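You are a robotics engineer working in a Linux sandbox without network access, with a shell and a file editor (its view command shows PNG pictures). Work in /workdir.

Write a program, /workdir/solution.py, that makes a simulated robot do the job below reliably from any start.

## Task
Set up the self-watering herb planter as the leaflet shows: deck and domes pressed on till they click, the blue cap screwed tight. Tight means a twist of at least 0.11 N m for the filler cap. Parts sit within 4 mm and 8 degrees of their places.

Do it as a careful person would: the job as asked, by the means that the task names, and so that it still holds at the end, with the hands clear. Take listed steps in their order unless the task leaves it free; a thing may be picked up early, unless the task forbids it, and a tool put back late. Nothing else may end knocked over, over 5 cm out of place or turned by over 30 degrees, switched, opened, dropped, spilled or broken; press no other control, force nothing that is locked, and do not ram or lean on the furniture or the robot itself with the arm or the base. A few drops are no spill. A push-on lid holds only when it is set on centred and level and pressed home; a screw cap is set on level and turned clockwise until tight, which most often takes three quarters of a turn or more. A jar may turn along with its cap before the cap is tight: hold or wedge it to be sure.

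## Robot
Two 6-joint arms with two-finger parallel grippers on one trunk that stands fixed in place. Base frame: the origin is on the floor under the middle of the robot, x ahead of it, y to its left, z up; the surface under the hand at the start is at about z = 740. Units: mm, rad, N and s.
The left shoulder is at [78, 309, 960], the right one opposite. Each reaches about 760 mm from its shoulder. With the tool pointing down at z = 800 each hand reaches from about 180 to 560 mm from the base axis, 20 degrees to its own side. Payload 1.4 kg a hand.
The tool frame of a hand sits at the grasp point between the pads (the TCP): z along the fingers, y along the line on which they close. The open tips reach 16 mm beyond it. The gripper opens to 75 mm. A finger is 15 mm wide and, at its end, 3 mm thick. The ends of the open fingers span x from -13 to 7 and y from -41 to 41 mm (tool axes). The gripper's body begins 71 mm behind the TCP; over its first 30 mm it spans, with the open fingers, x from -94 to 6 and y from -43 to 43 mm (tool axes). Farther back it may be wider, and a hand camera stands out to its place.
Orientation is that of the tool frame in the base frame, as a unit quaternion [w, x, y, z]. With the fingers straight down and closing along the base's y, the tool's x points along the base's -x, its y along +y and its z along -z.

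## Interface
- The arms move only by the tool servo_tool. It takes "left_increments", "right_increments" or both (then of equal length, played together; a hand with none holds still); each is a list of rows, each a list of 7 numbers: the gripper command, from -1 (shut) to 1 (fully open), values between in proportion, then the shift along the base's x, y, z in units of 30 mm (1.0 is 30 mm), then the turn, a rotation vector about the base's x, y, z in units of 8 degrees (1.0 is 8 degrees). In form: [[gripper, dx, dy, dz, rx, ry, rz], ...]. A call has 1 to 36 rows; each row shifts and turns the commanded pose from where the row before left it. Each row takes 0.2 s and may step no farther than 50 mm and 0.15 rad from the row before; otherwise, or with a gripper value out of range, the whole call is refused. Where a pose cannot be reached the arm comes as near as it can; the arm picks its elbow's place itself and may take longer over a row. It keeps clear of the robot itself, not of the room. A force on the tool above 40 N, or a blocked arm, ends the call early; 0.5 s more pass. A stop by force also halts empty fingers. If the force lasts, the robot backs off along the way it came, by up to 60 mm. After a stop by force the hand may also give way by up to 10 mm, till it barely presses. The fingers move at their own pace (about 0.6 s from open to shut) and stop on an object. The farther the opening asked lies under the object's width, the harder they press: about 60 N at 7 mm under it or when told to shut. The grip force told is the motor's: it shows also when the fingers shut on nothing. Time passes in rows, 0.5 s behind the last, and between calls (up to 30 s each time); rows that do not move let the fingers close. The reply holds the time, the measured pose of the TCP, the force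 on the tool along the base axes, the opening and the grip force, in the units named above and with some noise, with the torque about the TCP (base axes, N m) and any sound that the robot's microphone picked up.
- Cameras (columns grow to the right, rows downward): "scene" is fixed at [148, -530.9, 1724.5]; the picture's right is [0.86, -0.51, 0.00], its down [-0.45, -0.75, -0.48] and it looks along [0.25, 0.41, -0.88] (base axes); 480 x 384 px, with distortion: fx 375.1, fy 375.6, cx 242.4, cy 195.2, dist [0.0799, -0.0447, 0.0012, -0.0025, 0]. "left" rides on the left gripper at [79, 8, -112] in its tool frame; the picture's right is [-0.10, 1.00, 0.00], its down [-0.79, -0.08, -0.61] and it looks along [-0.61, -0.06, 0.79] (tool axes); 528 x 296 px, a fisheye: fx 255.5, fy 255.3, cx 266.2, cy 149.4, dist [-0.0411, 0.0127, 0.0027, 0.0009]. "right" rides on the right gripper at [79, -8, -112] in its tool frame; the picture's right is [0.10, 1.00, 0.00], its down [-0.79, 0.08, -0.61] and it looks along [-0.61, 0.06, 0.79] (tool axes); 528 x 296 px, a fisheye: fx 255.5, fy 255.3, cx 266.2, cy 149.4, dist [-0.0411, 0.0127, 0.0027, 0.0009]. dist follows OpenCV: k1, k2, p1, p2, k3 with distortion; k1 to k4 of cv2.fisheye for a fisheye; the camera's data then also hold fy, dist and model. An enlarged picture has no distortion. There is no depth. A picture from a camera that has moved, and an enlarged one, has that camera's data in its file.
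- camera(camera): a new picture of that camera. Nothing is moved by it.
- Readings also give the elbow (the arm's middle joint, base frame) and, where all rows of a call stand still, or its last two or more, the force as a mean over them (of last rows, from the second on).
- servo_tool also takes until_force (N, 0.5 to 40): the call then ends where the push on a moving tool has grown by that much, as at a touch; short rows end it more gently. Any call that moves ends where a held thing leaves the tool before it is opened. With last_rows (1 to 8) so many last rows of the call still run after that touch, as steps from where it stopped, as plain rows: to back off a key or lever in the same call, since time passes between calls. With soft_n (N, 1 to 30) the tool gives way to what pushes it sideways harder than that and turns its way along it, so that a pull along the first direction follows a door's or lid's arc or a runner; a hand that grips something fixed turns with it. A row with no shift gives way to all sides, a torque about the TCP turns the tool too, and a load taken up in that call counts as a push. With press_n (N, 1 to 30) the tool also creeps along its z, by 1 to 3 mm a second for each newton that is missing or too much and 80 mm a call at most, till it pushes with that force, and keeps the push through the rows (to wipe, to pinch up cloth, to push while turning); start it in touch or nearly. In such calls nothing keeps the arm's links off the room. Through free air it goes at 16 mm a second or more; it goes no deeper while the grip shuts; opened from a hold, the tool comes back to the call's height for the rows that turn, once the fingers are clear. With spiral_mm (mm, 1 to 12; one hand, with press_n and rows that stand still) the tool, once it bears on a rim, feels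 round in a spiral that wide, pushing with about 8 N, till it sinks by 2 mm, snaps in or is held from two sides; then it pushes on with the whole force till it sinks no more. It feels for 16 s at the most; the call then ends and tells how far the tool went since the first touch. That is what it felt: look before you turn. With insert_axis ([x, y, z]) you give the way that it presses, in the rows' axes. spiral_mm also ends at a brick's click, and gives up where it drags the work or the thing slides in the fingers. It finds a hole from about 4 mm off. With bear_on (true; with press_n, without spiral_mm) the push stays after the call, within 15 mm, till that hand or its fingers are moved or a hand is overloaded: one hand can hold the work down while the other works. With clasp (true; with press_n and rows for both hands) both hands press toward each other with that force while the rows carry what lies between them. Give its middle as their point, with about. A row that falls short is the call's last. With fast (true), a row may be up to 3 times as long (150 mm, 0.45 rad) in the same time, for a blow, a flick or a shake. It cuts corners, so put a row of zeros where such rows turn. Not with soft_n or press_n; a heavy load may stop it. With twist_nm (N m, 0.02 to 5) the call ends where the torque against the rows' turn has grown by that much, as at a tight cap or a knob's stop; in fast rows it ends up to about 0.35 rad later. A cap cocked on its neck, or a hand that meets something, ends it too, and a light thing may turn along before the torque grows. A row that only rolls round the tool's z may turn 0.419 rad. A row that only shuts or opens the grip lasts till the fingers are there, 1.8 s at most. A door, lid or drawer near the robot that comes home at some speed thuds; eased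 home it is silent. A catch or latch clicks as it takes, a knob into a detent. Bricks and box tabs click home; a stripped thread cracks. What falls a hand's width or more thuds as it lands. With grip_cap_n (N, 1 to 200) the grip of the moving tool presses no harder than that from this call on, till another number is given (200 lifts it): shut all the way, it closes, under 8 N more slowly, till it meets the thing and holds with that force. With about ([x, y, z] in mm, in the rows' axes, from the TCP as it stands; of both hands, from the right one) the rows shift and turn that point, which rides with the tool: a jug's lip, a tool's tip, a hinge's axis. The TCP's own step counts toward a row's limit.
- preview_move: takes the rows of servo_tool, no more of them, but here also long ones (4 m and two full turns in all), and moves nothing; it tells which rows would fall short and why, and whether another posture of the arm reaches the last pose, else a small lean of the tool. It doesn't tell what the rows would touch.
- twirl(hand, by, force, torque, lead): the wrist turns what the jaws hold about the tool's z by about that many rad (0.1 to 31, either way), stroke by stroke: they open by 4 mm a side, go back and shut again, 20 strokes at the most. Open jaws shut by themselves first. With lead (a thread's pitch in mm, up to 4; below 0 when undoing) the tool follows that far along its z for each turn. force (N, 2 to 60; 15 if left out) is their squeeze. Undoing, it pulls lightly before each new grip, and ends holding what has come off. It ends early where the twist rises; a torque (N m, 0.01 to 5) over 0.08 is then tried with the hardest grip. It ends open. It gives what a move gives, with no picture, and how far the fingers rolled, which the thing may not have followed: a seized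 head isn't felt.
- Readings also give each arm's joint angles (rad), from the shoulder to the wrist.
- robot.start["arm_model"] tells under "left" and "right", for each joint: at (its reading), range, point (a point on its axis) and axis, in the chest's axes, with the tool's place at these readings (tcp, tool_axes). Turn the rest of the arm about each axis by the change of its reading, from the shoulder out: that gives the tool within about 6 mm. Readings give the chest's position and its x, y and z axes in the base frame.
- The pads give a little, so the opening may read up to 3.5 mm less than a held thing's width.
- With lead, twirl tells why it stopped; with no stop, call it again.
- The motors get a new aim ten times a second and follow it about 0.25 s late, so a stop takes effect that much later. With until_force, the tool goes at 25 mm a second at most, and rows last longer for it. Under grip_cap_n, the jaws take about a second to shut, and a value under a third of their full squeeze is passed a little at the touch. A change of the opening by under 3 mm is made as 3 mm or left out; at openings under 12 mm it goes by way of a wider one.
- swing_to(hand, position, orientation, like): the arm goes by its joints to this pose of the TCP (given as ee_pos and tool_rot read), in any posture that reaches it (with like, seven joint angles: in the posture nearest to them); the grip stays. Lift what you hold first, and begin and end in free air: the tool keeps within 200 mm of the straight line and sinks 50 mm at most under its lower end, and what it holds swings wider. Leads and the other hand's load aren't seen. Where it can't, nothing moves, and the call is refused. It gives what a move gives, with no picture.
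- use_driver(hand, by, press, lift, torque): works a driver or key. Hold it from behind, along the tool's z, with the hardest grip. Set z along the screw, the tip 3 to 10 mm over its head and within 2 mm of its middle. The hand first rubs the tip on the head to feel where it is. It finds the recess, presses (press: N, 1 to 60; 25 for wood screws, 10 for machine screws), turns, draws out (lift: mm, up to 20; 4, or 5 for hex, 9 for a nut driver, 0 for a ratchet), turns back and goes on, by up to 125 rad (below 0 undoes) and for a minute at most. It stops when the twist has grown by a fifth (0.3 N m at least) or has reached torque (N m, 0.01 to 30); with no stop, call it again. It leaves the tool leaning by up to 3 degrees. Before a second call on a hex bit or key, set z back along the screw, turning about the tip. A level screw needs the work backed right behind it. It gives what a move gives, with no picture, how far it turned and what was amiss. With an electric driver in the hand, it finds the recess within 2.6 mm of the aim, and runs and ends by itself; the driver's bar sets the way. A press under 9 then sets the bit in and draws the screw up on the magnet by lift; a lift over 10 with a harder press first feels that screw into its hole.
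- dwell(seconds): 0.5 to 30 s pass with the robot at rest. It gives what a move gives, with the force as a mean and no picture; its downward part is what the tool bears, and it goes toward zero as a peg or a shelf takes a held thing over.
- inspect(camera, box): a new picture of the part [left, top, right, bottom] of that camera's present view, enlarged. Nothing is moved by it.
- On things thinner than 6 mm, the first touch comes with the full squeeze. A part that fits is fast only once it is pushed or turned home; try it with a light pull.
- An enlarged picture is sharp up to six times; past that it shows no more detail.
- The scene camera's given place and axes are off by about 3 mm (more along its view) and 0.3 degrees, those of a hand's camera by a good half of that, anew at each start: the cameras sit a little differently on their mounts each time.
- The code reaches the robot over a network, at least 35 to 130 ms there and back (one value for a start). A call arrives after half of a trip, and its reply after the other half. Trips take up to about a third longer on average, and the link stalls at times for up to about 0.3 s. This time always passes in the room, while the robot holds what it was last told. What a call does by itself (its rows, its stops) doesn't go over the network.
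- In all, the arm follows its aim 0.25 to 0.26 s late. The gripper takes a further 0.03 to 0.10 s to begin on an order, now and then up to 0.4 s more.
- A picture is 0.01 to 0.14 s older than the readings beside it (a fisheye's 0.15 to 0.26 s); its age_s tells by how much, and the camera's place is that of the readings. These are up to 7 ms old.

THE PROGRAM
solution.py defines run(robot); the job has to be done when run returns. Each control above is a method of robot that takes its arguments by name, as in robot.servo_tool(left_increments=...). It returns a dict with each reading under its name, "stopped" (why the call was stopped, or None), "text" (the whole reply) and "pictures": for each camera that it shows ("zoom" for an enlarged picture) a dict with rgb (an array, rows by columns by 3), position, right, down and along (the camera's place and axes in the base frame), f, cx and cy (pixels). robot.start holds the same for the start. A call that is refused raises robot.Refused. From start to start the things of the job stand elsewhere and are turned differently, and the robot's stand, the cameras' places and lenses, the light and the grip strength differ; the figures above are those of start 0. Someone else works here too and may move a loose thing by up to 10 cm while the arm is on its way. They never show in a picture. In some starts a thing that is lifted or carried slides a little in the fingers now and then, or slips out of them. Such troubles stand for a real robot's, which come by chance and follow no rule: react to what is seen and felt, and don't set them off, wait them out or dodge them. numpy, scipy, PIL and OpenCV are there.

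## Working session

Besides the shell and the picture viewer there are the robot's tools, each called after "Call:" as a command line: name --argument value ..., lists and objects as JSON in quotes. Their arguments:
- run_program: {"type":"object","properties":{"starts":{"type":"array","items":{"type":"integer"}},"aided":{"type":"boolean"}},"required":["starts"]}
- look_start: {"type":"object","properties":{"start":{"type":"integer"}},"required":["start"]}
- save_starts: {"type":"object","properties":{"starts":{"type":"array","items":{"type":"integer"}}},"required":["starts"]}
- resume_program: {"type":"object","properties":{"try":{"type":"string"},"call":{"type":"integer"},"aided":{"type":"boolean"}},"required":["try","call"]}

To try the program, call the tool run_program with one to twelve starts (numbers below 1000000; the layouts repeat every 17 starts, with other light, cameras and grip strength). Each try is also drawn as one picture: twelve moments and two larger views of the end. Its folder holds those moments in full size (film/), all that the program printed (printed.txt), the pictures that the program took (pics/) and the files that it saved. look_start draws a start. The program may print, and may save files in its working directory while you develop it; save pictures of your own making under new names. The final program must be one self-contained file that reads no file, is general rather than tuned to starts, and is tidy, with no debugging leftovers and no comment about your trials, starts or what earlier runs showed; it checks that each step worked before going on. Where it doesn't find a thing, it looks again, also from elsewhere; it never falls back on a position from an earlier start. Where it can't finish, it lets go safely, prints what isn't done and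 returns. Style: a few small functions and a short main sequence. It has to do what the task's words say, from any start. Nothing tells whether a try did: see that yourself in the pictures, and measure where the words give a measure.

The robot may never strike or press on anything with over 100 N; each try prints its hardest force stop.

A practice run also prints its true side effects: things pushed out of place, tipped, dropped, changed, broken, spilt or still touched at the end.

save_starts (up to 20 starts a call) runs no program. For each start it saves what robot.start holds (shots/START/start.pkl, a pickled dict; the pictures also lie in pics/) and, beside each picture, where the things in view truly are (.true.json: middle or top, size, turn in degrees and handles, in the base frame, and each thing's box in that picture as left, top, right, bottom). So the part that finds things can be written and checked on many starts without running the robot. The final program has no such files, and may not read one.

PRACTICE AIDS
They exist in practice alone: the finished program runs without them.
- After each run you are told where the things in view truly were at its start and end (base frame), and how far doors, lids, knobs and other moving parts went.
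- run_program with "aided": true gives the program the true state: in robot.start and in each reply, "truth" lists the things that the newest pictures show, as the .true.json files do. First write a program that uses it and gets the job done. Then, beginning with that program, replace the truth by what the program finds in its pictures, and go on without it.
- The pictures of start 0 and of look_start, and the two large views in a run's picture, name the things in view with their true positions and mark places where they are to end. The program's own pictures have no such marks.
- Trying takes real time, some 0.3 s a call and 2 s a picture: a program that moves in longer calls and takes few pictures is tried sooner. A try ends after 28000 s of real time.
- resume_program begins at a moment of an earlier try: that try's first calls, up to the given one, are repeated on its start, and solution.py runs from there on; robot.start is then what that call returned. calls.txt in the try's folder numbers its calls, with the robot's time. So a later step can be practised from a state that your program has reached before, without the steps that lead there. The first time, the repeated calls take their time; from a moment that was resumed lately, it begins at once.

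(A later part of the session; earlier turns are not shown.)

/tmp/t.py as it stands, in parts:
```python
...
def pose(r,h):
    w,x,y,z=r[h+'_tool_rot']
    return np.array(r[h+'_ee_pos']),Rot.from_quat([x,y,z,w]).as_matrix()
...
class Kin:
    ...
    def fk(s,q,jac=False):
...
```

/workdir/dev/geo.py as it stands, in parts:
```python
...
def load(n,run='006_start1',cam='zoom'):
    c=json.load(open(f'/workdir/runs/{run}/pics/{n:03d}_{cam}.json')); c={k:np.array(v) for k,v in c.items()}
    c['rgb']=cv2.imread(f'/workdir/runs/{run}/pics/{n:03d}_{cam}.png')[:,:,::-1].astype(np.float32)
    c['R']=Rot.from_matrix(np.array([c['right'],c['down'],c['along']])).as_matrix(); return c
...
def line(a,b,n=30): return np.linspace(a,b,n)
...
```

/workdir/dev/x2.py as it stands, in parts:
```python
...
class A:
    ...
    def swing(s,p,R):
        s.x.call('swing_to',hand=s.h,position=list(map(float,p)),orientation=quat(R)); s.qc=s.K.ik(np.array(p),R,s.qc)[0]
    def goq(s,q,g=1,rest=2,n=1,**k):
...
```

View /workdir/m.png

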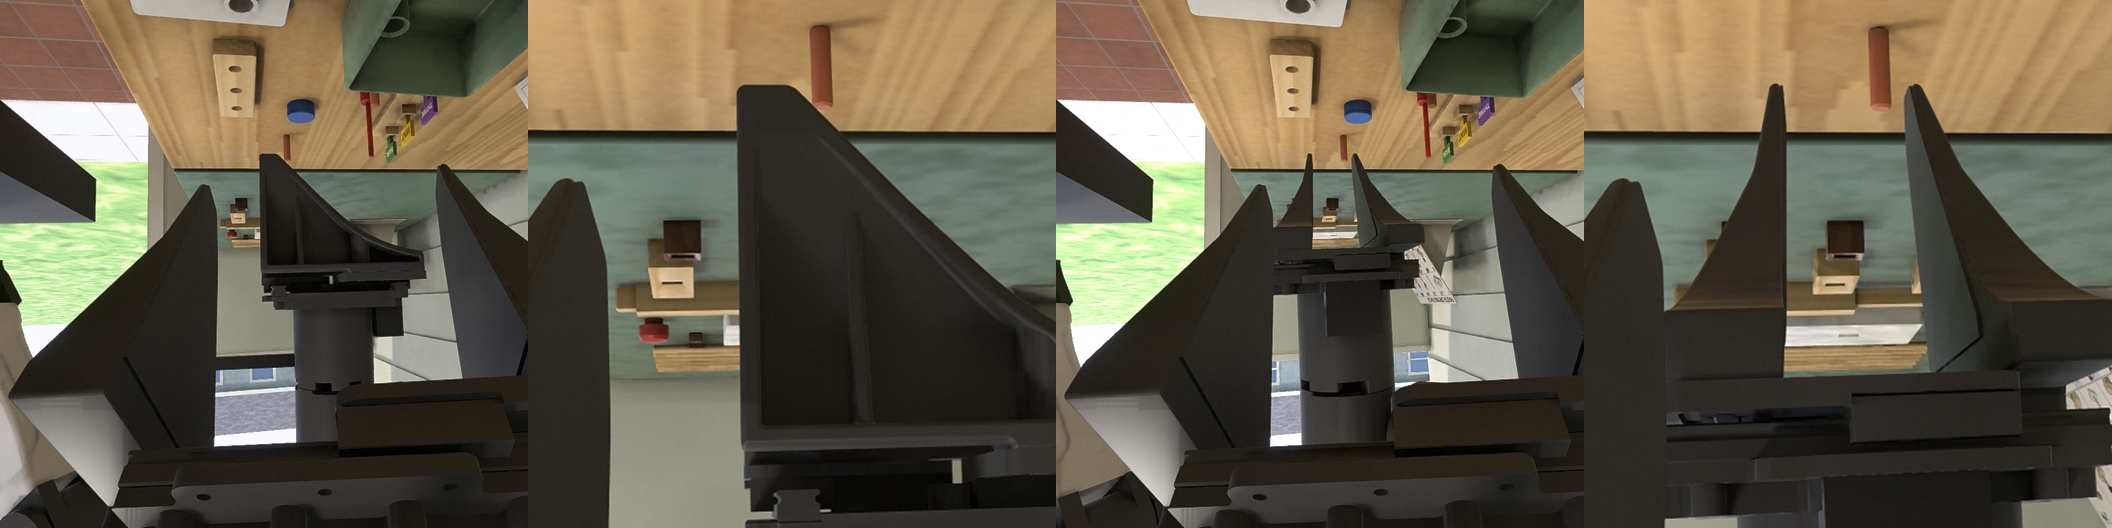

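```bash
mkdir -p /workdir/src; cd /workdir; cat > src/a_base.py <<'E'
"""Sets up the self-watering herb planter in the order of its leaflet.

The scene camera tells roughly where the parts are. Every grasp and every fit is then steered by the
hand's own camera, by matching outlines of the parts' known shapes, since the arms' readings are off.
Poses are 4 x 4 matrices; a part's origin is the middle of its underside. Units: mm, rad, N.
"""
import cv2
import numpy as np
from scipy.optimize import least_squares
from scipy.spatial import ConvexHull
from scipy.spatial.transform import Rotation

TABLE = 740.0
UP = np.array([0.0, 0.0, 1.0])
HANDS = ("left", "right")
norm, inv, rad = np.linalg.norm, np.linalg.inv, np.radians


class Trouble(Exception):
    """A step did not work out."""


# ---------------------------------------------------------------- poses

def turn(vector):
    return cv2.Rodrigues(np.asarray(vector, float))[0]


def turn_vector(matrix):
    return Rotation.from_matrix(matrix).as_rotvec()


def pose(position=(0, 0, 0), axes=None, yaw=0.0):
    result = np.eye(4)
    result[:3, :3] = turn(UP * yaw) if axes is None else axes
    result[:3, 3] = position
    return result


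def nudge(six):
    return pose(six[:3], turn(six[3:]))


def apply(frame, points):
    return np.asarray(points, float) @ frame[:3, :3].T + frame[:3, 3]


def gap(a, b):
    """Shift and turn, in the outer axes, that lead from pose a to pose b."""
    return np.r_[b[:3, 3] - a[:3, 3], turn_vector(b[:3, :3] @ a[:3, :3].T)]


def raised(frame, height):
    return pose(UP * height) @ frame


def yaw_of(frame):
    return np.arctan2(frame[1, 0], frame[0, 0])


def lean(a, b):
    """Angle between the z axes of two poses."""
    return np.arccos(np.clip(a[:3, 2] @ b[:3, 2], -1, 1))


def wrap(angle):
    return (angle + np.pi) % (2 * np.pi) - np.pi


def tool_pose(position, heading, tilt):
    """Fingers that point down, lean toward the heading by tilt, and close on a level line."""
    return pose(position, turn(UP * heading) @ turn([0, -tilt, 0]) @ np.diag([-1.0, 1, -1]))


E
cat > src/b_shapes.py <<'E'
# ---------------------------------------------------------------- shapes

class Solid:
    """A convex piece of a part."""

    def __init__(self, points, colour=None):
        hull = ConvexHull(points)
        self.colour, self.points = colour, hull.points[hull.vertices]
        self.planes = np.unique(hull.equations.round(5), axis=0)
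        edges = [(np.delete(face, k), i, j) for i, face in enumerate(hull.simplices)
                 for k, j in enumerate(hull.neighbors[i])
                 if i < j and hull.equations[i, :3] @ hull.equations[j, :3] < 0.99999]
        self.ends = hull.points[np.array([edge[0] for edge in edges])]
        self.sides = hull.equations[np.array([edge[1:] for edge in edges])]
        self.middle = (self.points.min(0) + self.points.max(0)) / 2
        self.radius = norm(self.points - self.middle, axis=1).max()

    def outline(self, eye, spacing):
        """Points, tangents and outward directions along the outline seen from eye."""
        facing = self.sides @ np.r_[eye, 1] > 0
        chosen = facing[:, 0] != facing[:, 1]
        start, run = self.ends[chosen, 0], self.ends[chosen, 1] - self.ends[chosen, 0]
        length = norm(run, axis=1)
        total = np.r_[0, np.cumsum(length)]
        along = np.arange(spacing / 2, total[-1], spacing)
        k = np.searchsorted(total, along) - 1
        points = start[k] + run[k] * ((along - total[k]) / length[k])[:, None]
        return points, run[k] / length[k, None], self.sides[chosen][k, :, :3].sum(1)

    def hides(self, eye, points, margin=0.0, reach=1.0):
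        """Which rays from eye meet the piece before they have gone reach times the way to the points."""
        rays = points - eye
        near = norm(np.cross(self.middle - eye, rays), axis=1) < (self.radius + abs(margin) * 2) * norm(rays, axis=1)
        rate = rays[near] @ self.planes[:, :3].T
        rate[np.abs(rate) < 1e-9] = 1e-9
        cut = (margin - self.planes @ np.r_[eye, 1]) / rate
        enter = np.where(rate < 0, cut, 0).max(1, initial=0)
        near[near] = enter < np.where(rate > 0, cut, reach).min(1, initial=reach)
        return near


def circle(x, y, z, radius, count=48):
    angle = np.arange(count) * 2 * np.pi / count
    return np.c_[x + radius * np.cos(angle), y + radius * np.sin(angle), np.full(count, z)]


def lathe(profile, colour=None, x=0.0, y=0.0):
    return Solid(np.vstack([circle(x, y, z, radius) for z, radius in profile]), colour)


def block(xs, ys, zs, colour=None):
    return Solid([(x, y, z) for x in xs for y in ys for z in zs], colour)


def slab(profile, colour):
    """The planter's rounded oblong, drawn in by an inset at each height."""
    return Solid(np.vstack([circle(x * 144, y * 54, z, 6 - inset, 16) for z, inset in profile
                            for x in (-1, 1) for y in (-1, 1)]), colour)


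def rim(points, colour, dark_inside=True):
    """A level edge within a part, anticlockwise, with a darker side: a hole or a socket's top."""
    following = np.roll(points, -1, axis=0)
    tangents = (following - points) / norm(following - points, axis=1)[:, None]
    return (points + following) / 2, tangents, np.cross(tangents, UP) * (-1 if dark_inside else 1), colour


def oblong(x, y, z, a, b):
    corners = np.array([(x - a, y - b, z), (x + a, y - b, z), (x + a, y + b, z), (x - a, y + b, z)])
    return np.vstack([np.linspace(corners[k], corners[(k + 1) % 4], 3 if k % 2 else 6, endpoint=False)
                      for k in range(4)])


class Shape:
    """Solids give the outline; rims lie within it and may be hidden by the walls."""

    def __init__(self, solids, rims=(), walls=(), round_=True):
        self.solids, self.rims, self.walls, self.round = list(solids), list(rims), list(walls), round_
        self.points = np.vstack([solid.points for solid in self.solids])
        self.height = self.points[:, 2].max()
        self.radius = norm(self.points[:, :2], axis=1).max()


CUP_X, CUP_Y, SLOT_Y = (-100.0, -30.0, 40.0), 8.0, -44.0
FLOAT_XY, NECK_XY, FIN_XY = (110.0, -28.0), (110.0, 22.0), (5.0, 50.0)
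FLOOR, RIM, DECK_TOP = 6.0, 65.0, 12.0
DECK_Z = RIM - 9.0
TOP = DECK_Z + DECK_TOP


def trough_body():
    return slab([(0, 5.9), (0.8, 3), (3, 0.8), (6, 0), (RIM - 1.5, 0), (RIM - 0.4, 0.4), (RIM, 1.5)], "trough")


def trough_shape():
    sockets = [(x, CUP_Y, FLOOR + 14, 5.25, 9.5) for x in CUP_X] + [(*FLOAT_XY, FLOOR + 22, 9.6, 14)]
    rims = [rim(circle(x, y, z - 1.5, inner, 24), "trough") for x, y, z, inner, _ in sockets]
    rims += [rim(circle(x, y, z, outer, 32), "trough", False) for x, y, z, _, outer in sockets]
    walls = [block((-150, 150), (s * 56, s * 61), (0, RIM + 1)) for s in (-1, 1)]
    walls += [block((s * 146, s * 151), (-60, 60), (0, RIM + 1)) for s in (-1, 1)]
    return Shape([trough_body()], rims, walls, False)


def deck_shape(z=0.0, more=()):
    top = z + DECK_TOP
    fin = Solid([(FIN_XY[0] + x * (35 - a), FIN_XY[1] + y * (4 - b), top + h) for x in (-1, 1) for y in (-1, 1)
                 for h, a, b in ((0, 0, 1), (0, 1, 0), (21, 0, 1), (21, 1, 0), (22, 1, 1))], "deck")
    fittings = [fin, lathe([(top, 13), (top + 12, 13)], "deck", *NECK_XY)]
    fittings += [block((x - 10.4, x + 10.4), (SLOT_Y - 6.9, SLOT_Y + 6.9), (top, top + 14), "deck") for x in CUP_X]
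    rims = [rim(oblong(x, SLOT_Y, top + 12.7, 6.4, 2.9), "deck") for x in CUP_X]
    rims += [rim(circle(*NECK_XY, top + 12, 8.9, 24), "deck")]
    return Shape([slab([(top - 3, 0), (top, 0)], "deck"), *fittings, *more], rims, [fin], False)


def marker_shape(colour):
    stem = Solid([(x * (6 - c), y * (2.5 - c), z) for x in (-1, 1) for y in (-1, 1)
                  for z, c in ((0, 0.8), (0.8, 0), (25, 0))], colour)
    return Shape([block((-18, 18), (-2.5, 2.5), (24, 44), colour), stem], round_=False)


MARKERS = ("basil", "thyme", "mint")
SHAPES = {
    "trough": trough_shape(),
    "deck": deck_shape(),
    "planter": deck_shape(DECK_Z, [trough_body()]),
    "wick": Shape([lathe([(0, 4.2), (0.8, 5), (39.2, 5), (40, 4.2)], "wick")]),
    "float": Shape([lathe([(0, 8), (1, 9), (16, 9), (17, 8)], "float"),
                    lathe([(16, 3), (81.3, 3), (82, 2.3)], "float")]),
    "cup": Shape([lathe([(0, 18.3), (1, 19.2), (29, 19.2)], "cup"), lathe([(28, 25), (31, 25)], "cup"),
                  lathe([(30, 20), (42, 20), (43, 19.2)], "cup")]),
    "pellet": Shape([lathe([(0, 15.2), (0.8, 16), (47, 16)], "pellet")]),
    "dome": Shape([lathe([(0, 24), (36, 24), (40, 23), (43.5, 20), (45, 15)], "dome")]),
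    "cap": Shape([lathe([(0, 16), (14, 16), (15, 15)], "cap")]),
    **{name: marker_shape(name) for name in MARKERS},
}

# Cross sections of a finger: place along the tool's z, its back edge in x, its thickness.
FINGER = ((16, -7, 3), (0, -19, 6), (-14, -31, 11), (-30, -48, 22), (-42, -70, 31), (-62, -94, 32))
FINGER_PIECES = [Solid([(x, y, z) for z, back, thick in pair for x in (6.5, back) for y in (0, thick)])
                 for pair in zip(FINGER, FINGER[1:])]
PALM = block((-94, 6), (-46, 46), (-105, -60))


def gripper_pieces(tool, opening):
    """The solids of a gripper, each with its pose."""
    mirror = np.diag([1.0, -1, 1, 1])
    return [(PALM, tool)] + [(piece, tool @ side @ pose((0, opening / 2, 0)))
                             for side in (np.eye(4), mirror) for piece in FINGER_PIECES]


E
cat > src/c_vision.py <<'E'
# ---------------------------------------------------------------- seeing

WOOD = np.array([0.22, -0.45])
# Each colour as ranges of log(red / green), log(blue / green) and log(green), all taken against the table's.
COLOURS = {
    "trough": ((-0.75, -0.24), (-0.12, 0.42), (-1.9, 0.6)),
    "deck": ((-0.30, -0.08), (0.22, 0.58), (-0.35, 1.2)),
    "wick": ((0.17, 0.58), (-0.18, 0.25), (-1.3, 0.25)),
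    "float": ((0.62, 3.0), (-0.3, 0.9), (-3.0, 0.1)),
    "cup": ((-0.45, -0.07), (0.24, 0.8), (-4.0, -0.72)),
    "pellet": ((-0.07, 0.28), (0.10, 0.45), (-2.4, -0.55)),
    "dome": ((-0.42, -0.06), (0.08, 0.6), (-0.5, 0.45)),
    "cap": ((-1.6, -0.45), (0.72, 2.0), (-2.4, 0.2)),
    "basil": ((-1.8, -0.55), (-0.6, 0.25), (-1.4, 0.3)),
    "thyme": ((-0.05, 0.7), (0.68, 1.9), (-2.0, 0.0)),
    "mint": ((-0.2, 0.15), (-2.6, -0.45), (-0.6, 0.7)),
}


def tones(rgb):
    log = np.log(rgb + 4)
    return np.stack([log[..., 0] - log[..., 1], log[..., 2] - log[..., 1], log[..., 1]], -1)


def sample(image, pixels):
    flat = pixels.reshape(len(pixels), -1, 2).astype(np.float32)
    values = cv2.remap(image, flat, None, cv2.INTER_LINEAR, borderMode=cv2.BORDER_REPLICATE)
    return values.reshape(pixels.shape[:-1] + image.shape[2:])


def camera_pose(picture):
    axes = np.array([picture["right"], picture["down"], picture["along"]], float).T
    return pose(picture["position"], Rotation.from_matrix(axes).as_matrix())


def project(lens, points):
    """Pixels of points that are given in the camera's axes."""
    x, y, z = np.moveaxis(points, -1, 0)
    k = lens.get("dist")
    if lens.get("model") == "fisheye":
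        off = np.hypot(x, y) + 1e-9
        angle = np.arctan2(off, z)
        scale = angle * np.polyval([k[3], k[2], k[1], k[0], 1], angle ** 2) / off
    else:
        scale = 1 / np.maximum(z, 1.0)
        if k is not None:
            scale = scale * np.polyval([k[1], k[0], 1], np.minimum((x * x + y * y) * scale ** 2, 1.0))
    return np.stack([lens["cx"] + lens["f"] * x * scale, lens["cy"] + lens.get("fy", lens["f"]) * y * scale], -1)


class View:
    """A picture, with the table's tone in it to judge colours by."""

    def __init__(self, picture, wood=None):
        self.lens = picture
        self.rgb = cv2.GaussianBlur(picture["rgb"].astype(np.float32), (0, 0), 0.7)
        self.tones = tones(cv2.GaussianBlur(self.rgb, (0, 0), 0.7))
        self.size = np.array(self.rgb.shape[1::-1])
        self.masks = {}
        tint = WOOD if wood is None else wood[:2]
        flat = self.tones[::2, ::2].reshape(-1, 3)
        woody = flat[(np.abs(flat[:, :2] - tint) < (0.08, 0.14)).all(1) & (flat[:, 2] > 4)]
        if len(woody) > (0 if wood is None else 0.1 * len(flat)):
            wood = np.r_[np.median(woody[:, :2], axis=0), np.percentile(woody[:, 2], 60)]
        self.wood = np.r_[WOOD, 4.8] if wood is None else wood

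    def mask(self, colour):
        """How well each pixel has that colour, from 0 to 1."""
        if colour not in self.masks:
            low, high = np.array(COLOURS[colour]).T
            tone = self.tones - self.wood
            inside = np.minimum(tone - low, high - tone) / (0.06, 0.08, 0.2) + 0.5
            self.masks[colour] = np.clip(inside, 0, 1).prod(-1).astype(np.float32)
        return self.masks[colour]

    def shows(self, points, border=3):
        pixels = project(self.lens, points)
        return (points[:, 2] > 10) & (pixels > border).all(1) & (pixels < self.size - 1 - border).all(1)


def edge_points(view, shape, placed, hiders=(), step=5.0):
    """The visible edges of a shape whose pose in the camera's axes is placed.

    Gives points (in the shape's axes), their pixels, the image normals toward the outer or darker side,
    each point's colour and whether it lies on a rim. Hiders are solids with poses in the camera's axes."""
    eye = inv(placed)[:3, 3]
    distance = norm(shape.points - eye, axis=1).mean()
    spacing = np.clip(step * distance / view.lens["f"], shape.radius / 60, max(shape.radius / 8, 1.5))
    groups = []
    for solid in shape.solids:
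        points, tangents, outward = solid.outline(eye, spacing)
        keep = view.shows(apply(placed, points))
        for other in shape.solids:
            if other is not solid:
                keep[keep] = ~other.hides(eye, points[keep], 0.3, 9.0 if other.colour == solid.colour else 0.98)
        groups.append((points[keep], tangents[keep], outward[keep], solid.colour, False))
    for points, tangents, outward, colour in shape.rims:
        keep = view.shows(apply(placed, points)) & (eye[2] - points[:, 2] > 0.25 * norm(eye - points, axis=1))
        for wall in shape.walls:
            keep[keep] = ~wall.hides(eye, points[keep])
        groups.append((points[keep], tangents[keep], outward[keep], colour, True))
    points, tangents, outward = (np.vstack([group[k] for group in groups]) for k in range(3))
    colours, on_rim = (np.concatenate([np.full(len(group[0]), group[k]) for group in groups]) for k in (3, 4))
    keep = np.ones(len(points), bool)
    for solid, frame in hiders:
        local = inv(frame)
        keep[keep] = ~solid.hides(local[:3, 3], apply(local @ placed, points[keep]), 1.0)
    points = points[keep]
    pixels = project(view.lens, apply(placed, points))
    along, out = (project(view.lens, apply(placed, points + 0.1 * way[keep])) - pixels for way in (tangents, outward))
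    normals = along[:, ::-1] * (1, -1) / (norm(along, axis=1)[:, None] + 1e-9)
    normals *= np.sign((normals * out).sum(1))[:, None]
    return points, pixels, normals, colours[keep], on_rim[keep]


def edge_strength(view, pixels, normals, colours, on_rim, offsets):
    """How much the picture looks like each edge at offsets (half a pixel apart) along its normal."""
    spots = pixels[:, None] + offsets[None, :, None] * normals[:, None]
    value = np.sqrt(sample(view.rgb, spots) + 2)
    change = np.zeros(value.shape)
    change[:, 2:-2] = value[:, 4:] - value[:, :-4]
    own = np.zeros(value.shape[:2])
    for colour in set(colours):
        own[colours == colour] = sample(view.mask(colour), spots[colours == colour])
    inner = np.maximum(np.roll(own, 4, axis=1), np.roll(own, 7, axis=1))
    outer = np.minimum(np.roll(own, -5, axis=1), np.roll(own, -8, axis=1))
    slope = np.where(on_rim[:, None], np.maximum(-change.sum(2), 0) / 1.73, norm(change, axis=2))
    weight = np.where(on_rim[:, None], inner, inner * (1 - 0.85 * outer))
    weight[:, :8] = weight[:, -8:] = 0
    return slope, weight


def match_edges(view, shape, placed, hiders, span):
    """For each visible edge point the three likeliest places of the edge within span pixels."""
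    points, pixels, normals, colours, on_rim = edge_points(view, shape, placed, hiders)
    if not len(points):
        return None
    offsets = np.arange(-np.ceil(span) - 4, np.ceil(span) + 4.1, 0.5)
    slope, weight = edge_strength(view, pixels, normals, colours, on_rim, offsets)
    before, after = np.roll(slope, 1, axis=1), np.roll(slope, -1, axis=1)
    score = np.where((slope >= before) & (slope > after), weight * slope ** 2 / (slope ** 2 + 0.5 ** 2), 0)
    best = np.argsort(-score, axis=1)[:, :3]
    score, slope, before, after = (np.take_along_axis(v, best, 1) for v in (score, slope, before, after))
    places = offsets[best] + 0.25 * (after - before) / np.maximum(2 * slope - before - after, 1e-6)
    return view, points, normals, places + (pixels * normals).sum(1)[:, None], np.where(score > 0.12, score, 0)


def slide_onto(view, shape, placed, hiders, span):
    """Turns the line of sight by up to span pixels till the shape's outline lies on its colour."""
    _, pixels, normals, colours, on_rim = edge_points(view, shape, placed, hiders, 8.0)
    if (~on_rim).sum() < 8:
        return placed
    step = max(1.5, span / 20)
    grid = np.arange(-span, span + 0.1, step)
    shifts = np.stack(np.meshgrid(grid, grid), -1).reshape(-1, 2)
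    score = -0.1 * (~on_rim).sum() * (norm(shifts, axis=1) / span) ** 2
    for colour in set(colours[~on_rim]):
        chosen = (colours == colour) & ~on_rim
        mask = cv2.GaussianBlur(view.mask(colour), (0, 0), step / 2)
        for side in (1, -1):
            spots = (pixels - side * (1 + step) * normals)[chosen][:, None] + shifts
            score += side * sample(mask, spots).sum(0)
    lens, middle = view.lens, pixels.mean(0)
    old, new = (np.r_[(p - (lens["cx"], lens["cy"])) / lens["f"], 1] for p in (middle, middle + shifts[score.argmax()]))
    return pose(axes=turn(np.cross(old, new) / norm(old) / norm(new))) @ placed


def fit_shape(views, shape, guess, doubt, hiders=(), span=8.0, prior=None):
    """Fits a shape's pose (in the camera's axes) to the edges in pictures from one place.

    Doubt is how far (mm, rad, in the shape's own axes) the pose may lie from the prior, or else the guess.
    Gives the pose, the share of the edges that were found, and the pose's covariance."""
    placed, prior = guess.copy(), guess if prior is None else prior
    stiffness = np.diag(1 / np.asarray(doubt, float) ** 2)
    for width in np.geomspace(max(span, 3.0), 2.0, 5):
        matches = [m for m in (match_edges(view, shape, placed, hiders, width) for view in views) if m]
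        if not matches:
            return guess, 0.0, inv(stiffness)
        for scale in np.geomspace(width / 1.5, max(width / 4, 0.6), 4):
            rows, misses, weights = [], [], []
            for view, points, normals, places, scores in matches:
                def across(frame):
                    return (project(view.lens, apply(frame, points)) * normals).sum(1)
                now = across(placed)
                rows.append(np.stack([(across(placed @ nudge(d)) - now) / 1e-4 for d in np.eye(6) * 1e-4], 1))
                miss = places - now[:, None]
                weight = scores / (1 + (miss / scale) ** 2) ** 2
                best = weight.argmax(1)[:, None]
                misses.append(np.take_along_axis(miss, best, 1)[:, 0])
                weights.append(np.take_along_axis(weight, best, 1)[:, 0])
            rows, misses, weights = np.vstack(rows), np.concatenate(misses), np.concatenate(weights)
            trust = weights / max(scale, 1.0) ** 2
            information = rows.T @ (rows * trust[:, None]) + stiffness
            pull = rows.T @ (misses * trust) + stiffness @ gap(np.eye(4), inv(placed) @ prior)
            placed = placed @ nudge(np.linalg.solve(information, pull))
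    return placed, ((weights > 0) & (np.abs(misses) < 1.5)).sum() / max(len(misses), 20), inv(information)


E
cat > dev/dbg.py <<'E'
import pickle, json, glob
np.set_printoptions(precision=2,suppress=True,linewidth=220)
def overlay(view,items,hiders=(),im=None):
    im=view.lens['rgb'].copy() if im is None else im
    for shape,placed in items:
        pts,px,n,c,r=edge_points(view,shape,placed,hiders)
        for u in px.round().astype(int): im[u[1],u[0]]=(255,0,255)
    return im
def show(ims,n,fn='/workdir/m.png',s=1):
    h=max(i.shape[0] for i in ims);w=max(i.shape[1] for i in ims); W=np.zeros((h*((len(ims)+n-1)//n),w*n,3),np.uint8)
    for k,i in enumerate(ims): W[h*(k//n):h*(k//n)+i.shape[0],w*(k%n):w*(k%n)+i.shape[1]]=i
    cv2.imwrite(fn,cv2.resize(W[:,:,::-1],None,fx=s,fy=s,interpolation=cv2.INTER_AREA))
def rpose(r,h):
    w,x,y,z=r[h+'_tool_rot']; return pose(r[h+'_ee_pos'],Rotation.from_quat([x,y,z,w]).as_matrix())
E
cat src/a_base.py src/b_shapes.py src/c_vision.py dev/dbg.py - > /tmp/t.py <<'E'
import time
out={};ims=[]
for s,(x,y,yaw) in {1:(530,33,-93),2:(548,124,87),22:(572,-6,-98)}.items():
    L=pickle.load(open(f'runs/007_start{s}/log.pkl','rb')); T=pose((x,y,740),yaw=rad(yaw)); D=[]
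    for n,k,r in L[:88]:
        if n=='camera':
            h=k['camera']; pic=r['pictures'][h]; v=View(pic); C=camera_pose(pic); t=time.time()
            hid=gripper_pieces(inv(C)@rpose(last,h),75); g=inv(C)@T
            g=slide_onto(v,SHAPES['trough'],g,hid,25)
            P,sh,cov=fit_shape([v],SHAPES['trough'],g,[10,10,10,.1,.1,.1],hid,10)
            Ct=T@inv(P); e=gap(C,Ct)
            D.append((h,np.array(last[h+'_joint angles'])[[0,1,3,4,5,6]],last['qc'],C,P,sh,cov,rpose(last,h)))
            if s==1 and h=='right': print(e[:3],np.degrees(e[3:]),'%.2f'%sh,np.sqrt(np.diag(cov))[:3],np.degrees(np.sqrt(np.diag(cov))[3:]),'%.2fs'%(time.time()-t))
            if len(D)%16==3: ims.append(overlay(v,[(SHAPES['trough'],P)],hid))
        elif 'qc' in r: last=r
    out[s]=D; print(s,np.array([d[5] for d in D]))
pickle.dump(out,open('/tmp/cal.pkl','wb')); show(ims,3)
E
python3 /tmp/t.py
```

```text
[-1.42 -0.45  0.71] [ 1.31 -1.44  1.61] 0.90 [0.45 0.36 0.48] [0.72 0.2  0.13] 0.08s
[-3.46 -3.8  -2.81] [ 2.17 -1.79  1.5 ] 0.86 [0.34 0.61 0.65] [1.01 0.4  0.17] 0.06s
[ 1.93 10.97  0.77] [ 0.8  -1.34  1.47] 0.64 [0.55 0.38 0.47] [1.07 0.27 0.25] 0.07s
[-3.55 -0.9   0.85] [ 0.27 -1.04  1.74] 0.88 [0.16 0.4  0.32] [0.33 0.18 0.23] 0.06s
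[-0.22 -1.1   0.41] [ 0.69 -1.61  1.72] 0.93 [0.46 0.72 0.79] [1.02 0.28 0.28] 0.05s
[-0.98  2.48  1.98] [ 0.8  -1.05  1.76] 0.90 [0.44 0.85 0.83] [1.49 0.26 0.26] 0.05s
[-6.05 19.54 10.82] [-1.06 -0.16 -0.26] 0.54 [0.67 0.95 0.9 ] [1.13 0.29 0.35] 0.06s
[-6.34  1.62  1.2 ] [ 0.56 -1.51  2.09] 0.96 [0.15 0.38 0.39] [0.48 0.25 0.21] 0.05s
[-3.15  0.12  0.94] [ 0.72 -1.6   1.85] 0.89 [0.29 0.61 0.58] [0.61 0.24 0.22] 0.06s
[-4.6   0.55  1.75] [ 0.07 -1.79  1.73] 0.86 [0.45 0.55 0.48] [0.54 0.16 0.18] 0.06s
[-2.61 -2.31  0.61] [ 0.41 -2.08  1.65] 0.80 [0.37 0.61 0.49] [0.55 0.19 0.25] 0.05s
[-5.65 -2.4  -3.6 ] [ 0.45 -3.07  1.81] 0.82 [0.43 0.62 0.49] [0.56 0.18 0.23] 0.05s
[-5.96 -0.69 -3.63] [ 0.49 -2.96  1.57] 0.78 [0.44 0.83 0.67] [0.77 0.27 0.34] 0.05s
[-5.95  1.12 -1.69] [ 1.12 -2.66  1.6 ] 0.90 [0.43 0.54 0.58] [0.88 0.22 0.17] 0.05s
[-5.27  1.67 -1.18] [ 1.26 -1.75  1.52] 0.88 [0.29 0.73 0.75] [0.83 0.32 0.26] 0.06s
[-1.81  0.93  2.9 ] [ 0.7  -0.43  2.03] 0.91 [0.34 0.73 0.69] [0.58 0.38 0.34] 0.06s
1 [0.9  0.86 0.64 0.88 0.93 0.9  0.54 0.96 0.89 0.86 0.8  0.82 0.78 0.9  0.88 0.91 0.97 0.99 0.9  0.96 0.97 0.98 0.99 0.99 0.92 0.97 0.94 0.98 0.97 0.96 0.97 0.99]
2 [0.89 0.92 0.92 0.91 0.9  0.94 0.9  0.88 0.94 0.83 0.88 0.94 0.91 0.92 0.95 0.93 0.94 0.97 0.91 0.93 0.93 0.96 0.98 0.94 0.92 0.96 0.95 0.97 0.99 0.94 0.97 0.95]
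22 [0.94 0.51 0.96 0.98 0.95 0.96 0.98 0.95 0.93 0.98 0.98 0.96 0.96 0.96 0.99 0.95 0.98 0.98 1.   0.94 0.98 0.97 1.   0.97 0.99 0.98 0.99 0.98 0.97 0.99 0.94 0.97]
```

View /workdir/m.png

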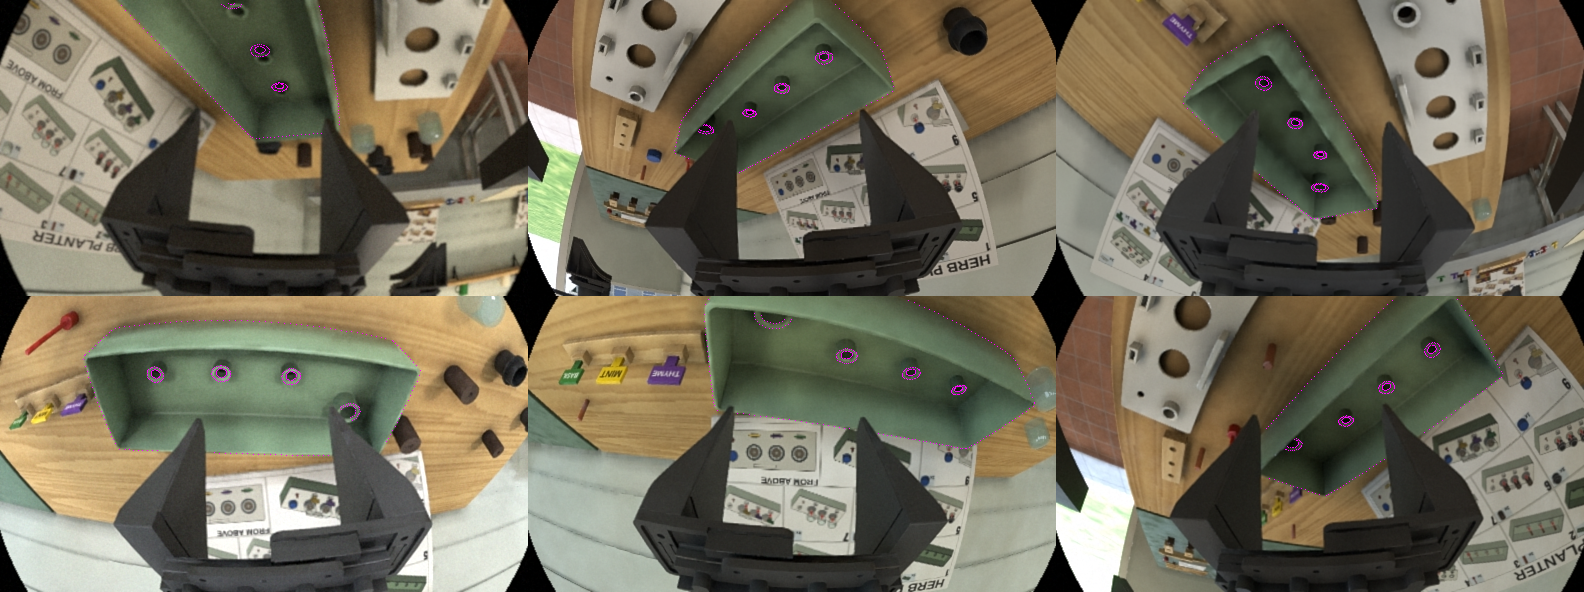

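```bash
cd /workdir; cat dev/x0.py dev/kin0.py > /tmp/k.py; cat src/a_base.py src/b_shapes.py src/c_vision.py dev/dbg.py - > /tmp/t.py <<'E'
import sys; sys.path.insert(0,'/tmp'); import k
out=pickle.load(open('/tmp/cal.pkl','rb'))
for s,(x,y,yaw) in {1:(530,33,-93),2:(548,124,87),22:(572,-6,-98)}.items():
  st=pickle.load(open('shots/1/start.pkl','rb')); T=pose((x,y,740),yaw=rad(yaw))
  for h in HANDS:
    K=k.Kin(st,h); D=[d for d in out[s] if d[0]==h and d[5]>.75]
    pre=[]
    for _,q,qc,C,P,sh,cov,tool in D:
        p,R,J,PP=K.fk(q,True); g=[]
        for j in range(6):  # gravity torque ~ masses at later joints
            ms=[(0.8,PP[2],2),(0.8,PP[3],3),(.5,PP[4],4),(.8,(PP[5]*2+p)/3,6)]
            g.append(sum(m*9.8e-3*np.cross(X-PP[j],[0,0,-1])@J[3:,j] for m,X,n in ms if n>j))
        pre.append((J,np.array(g),np.sign(qc-q),C,P,np.linalg.cholesky(inv(cov+np.diag([.1,.1,.1,1e-6,1e-6,1e-6]))).T,tool))
    for mode in (0,1,2):
        def res(x,raw=False):
            r=[]
            for J,g,sg,C,P,W,tool in pre:
                dq=x[:6]+(x[12:18]*g if mode else 0)+(x[18:24]*sg if mode>1 else 0); d=J@dq
                t2=pose(tool[:3,3]+d[:3],turn(d[3:])@tool[:3,:3]); C2=t2@inv(tool)@C@nudge(x[6:12])
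                Tt=T@nudge([x[24],x[25],x[26],0,0,x[27]])
                if raw: r.append(gap(t2,Tt@inv(P)@inv(C2)@t2))
                else: r.append(W@gap(np.eye(4),inv(P)@inv(C2)@Tt))
            if raw: return np.array(r)
            return np.r_[np.concatenate(r),x/np.r_[[.03]*6,[1.5]*3,[.003]*3,[.01]*6,[.01]*6,.4,.4,.4,.005]]
        S=least_squares(res,np.zeros(28),loss='soft_l1'); e=res(S.x,True)
        print(s,h,mode,'rms tcp',e[:,:3].std(0),np.degrees(e[:,3:].std(0)),'chi %.2f'%np.sqrt(np.mean(S.fun**2)))
    print('    off',(S.x[:6]*1e3).round(),'cam',S.x[6:9].round(1),(S.x[9:12]*1e3).round(),'flex',(S.x[12:18]*1e3).round(1),'lash',(S.x[18:24]*1e3).round(1),'g',np.mean([p[1] for p in pre],0))
E
python3 /tmp/t.py
```

```text
1 left 0 rms tcp [1.67 0.93 1.91] [0.43 0.92 0.3 ] chi 1.60
1 left 1 rms tcp [1.63 0.9  1.94] [0.42 0.87 0.3 ] chi 1.58
1 left 2 rms tcp [1.53 0.93 2.02] [0.4  0.86 0.3 ] chi 1.37
    off [ -6. -14.  12.  -3.  -8.  40.] cam [ 0.7  1.1 -0.2] [-1.  1.  0.] flex [-0.   1.4 -0.6  8.8  2.1 -0.1] lash [-0.1 -1.2  0.3 -0.2  0.5 -2.2] g [ 0.    9.64  5.58  0.57 -0.03  0.  ]
1 right 0 rms tcp [1.31 1.45 1.12] [0.28 0.61 0.17] chi 2.02
1 right 1 rms tcp [1.28 1.48 1.17] [0.26 0.6  0.17] chi 1.99
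1 right 2 rms tcp [1.33 0.81 1.21] [0.25 0.58 0.16] chi 1.24
    off [  0. -51.  28. -30. -13. -33.] cam [ 2.8 -0.7 -1.5] [ 0.  1. -0.] flex [ 0.   2.9 -1.9 11.7 -0.  -0.2] lash [-2.5 -1.8 -0.5 -0.6 -2.6 -2.3] g [ 0.   10.72  5.64  0.57 -0.02  0.  ]
2 left 0 rms tcp [1.02 1.51 0.85] [0.24 0.37 0.19] chi 3.19
2 left 1 rms tcp [1.11 1.69 0.93] [0.22 0.44 0.19] chi 2.59
2 left 2 rms tcp [0.87 0.83 0.82] [0.14 0.45 0.18] chi 1.10
    off [  8.  37. -49.  31.  27. -14.] cam [ 0.7 -0.3 -0.2] [-2.  0. -0.] flex [-0.  -1.4  4.5  0.  -4.9 -0.3] lash [-3.8 -1.8 -0.5 -2.  -2.4 -4.4] g [ 0.   10.17  5.54  0.45  0.01 -0.  ]
2 right 0 rms tcp [1.31 1.16 1.5 ] [0.29 0.52 0.41] chi 2.20
2 right 1 rms tcp [1.33 1.17 1.5 ] [0.29 0.52 0.41] chi 2.20
2 right 2 rms tcp [1.28 1.02 1.28] [0.25 0.53 0.34] chi 1.40
    off [  9.   5.  -5.   5.  29. -21.] cam [ 0.2  3.5 -0.6] [-0.  0. -0.] flex [ 0.   0.7  0.1  3.2  7.9 -0.2] lash [-1.9 -1.4  0.  -1.  -2.1 -2. ] g [ 0.   11.54  5.89  0.73 -0.04  0.  ]
22 left 0 rms tcp [1.18 1.63 2.07] [0.38 0.63 0.38] chi 2.55
22 left 1 rms tcp [1.46 1.76 2.38] [0.43 0.71 0.38] chi 2.45
22 left 2 rms tcp [1.13 1.84 1.97] [0.34 0.67 0.18] chi 1.56
    off [ -1.  -4.  12.  -5.  -1. -37.] cam [ 1.8  0.7 -0.1] [-1.  3.  1.] flex [ 0.   0.2 -1.4  8.8 -0.5 -0.1] lash [-2.6 -2.  -0.5 -1.3 -3.8 -3.3] g [ 0.   10.82  5.72  0.59 -0.03 -0.  ]
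22 right 0 rms tcp [0.94 1.37 1.06] [0.27 0.43 0.33] chi 4.14
22 right 1 rms tcp [1.02 1.52 1.1 ] [0.28 0.34 0.32] chi 2.86
22 right 2 rms tcp [0.91 0.75 0.91] [0.19 0.31 0.19] chi 1.40
    off [-23.  35. -36.  46. -29.  31.] cam [-0.6  1.6 -1.1] [ 2. -6. -2.] flex [ 0.  -0.4  0.1 11.4  1.9 -0.5] lash [-3.4 -1.5  0.3 -1.7 -3.7 -4.2] g [ 0.   10.99  5.75  0.62 -0.01 -0.  ]
```

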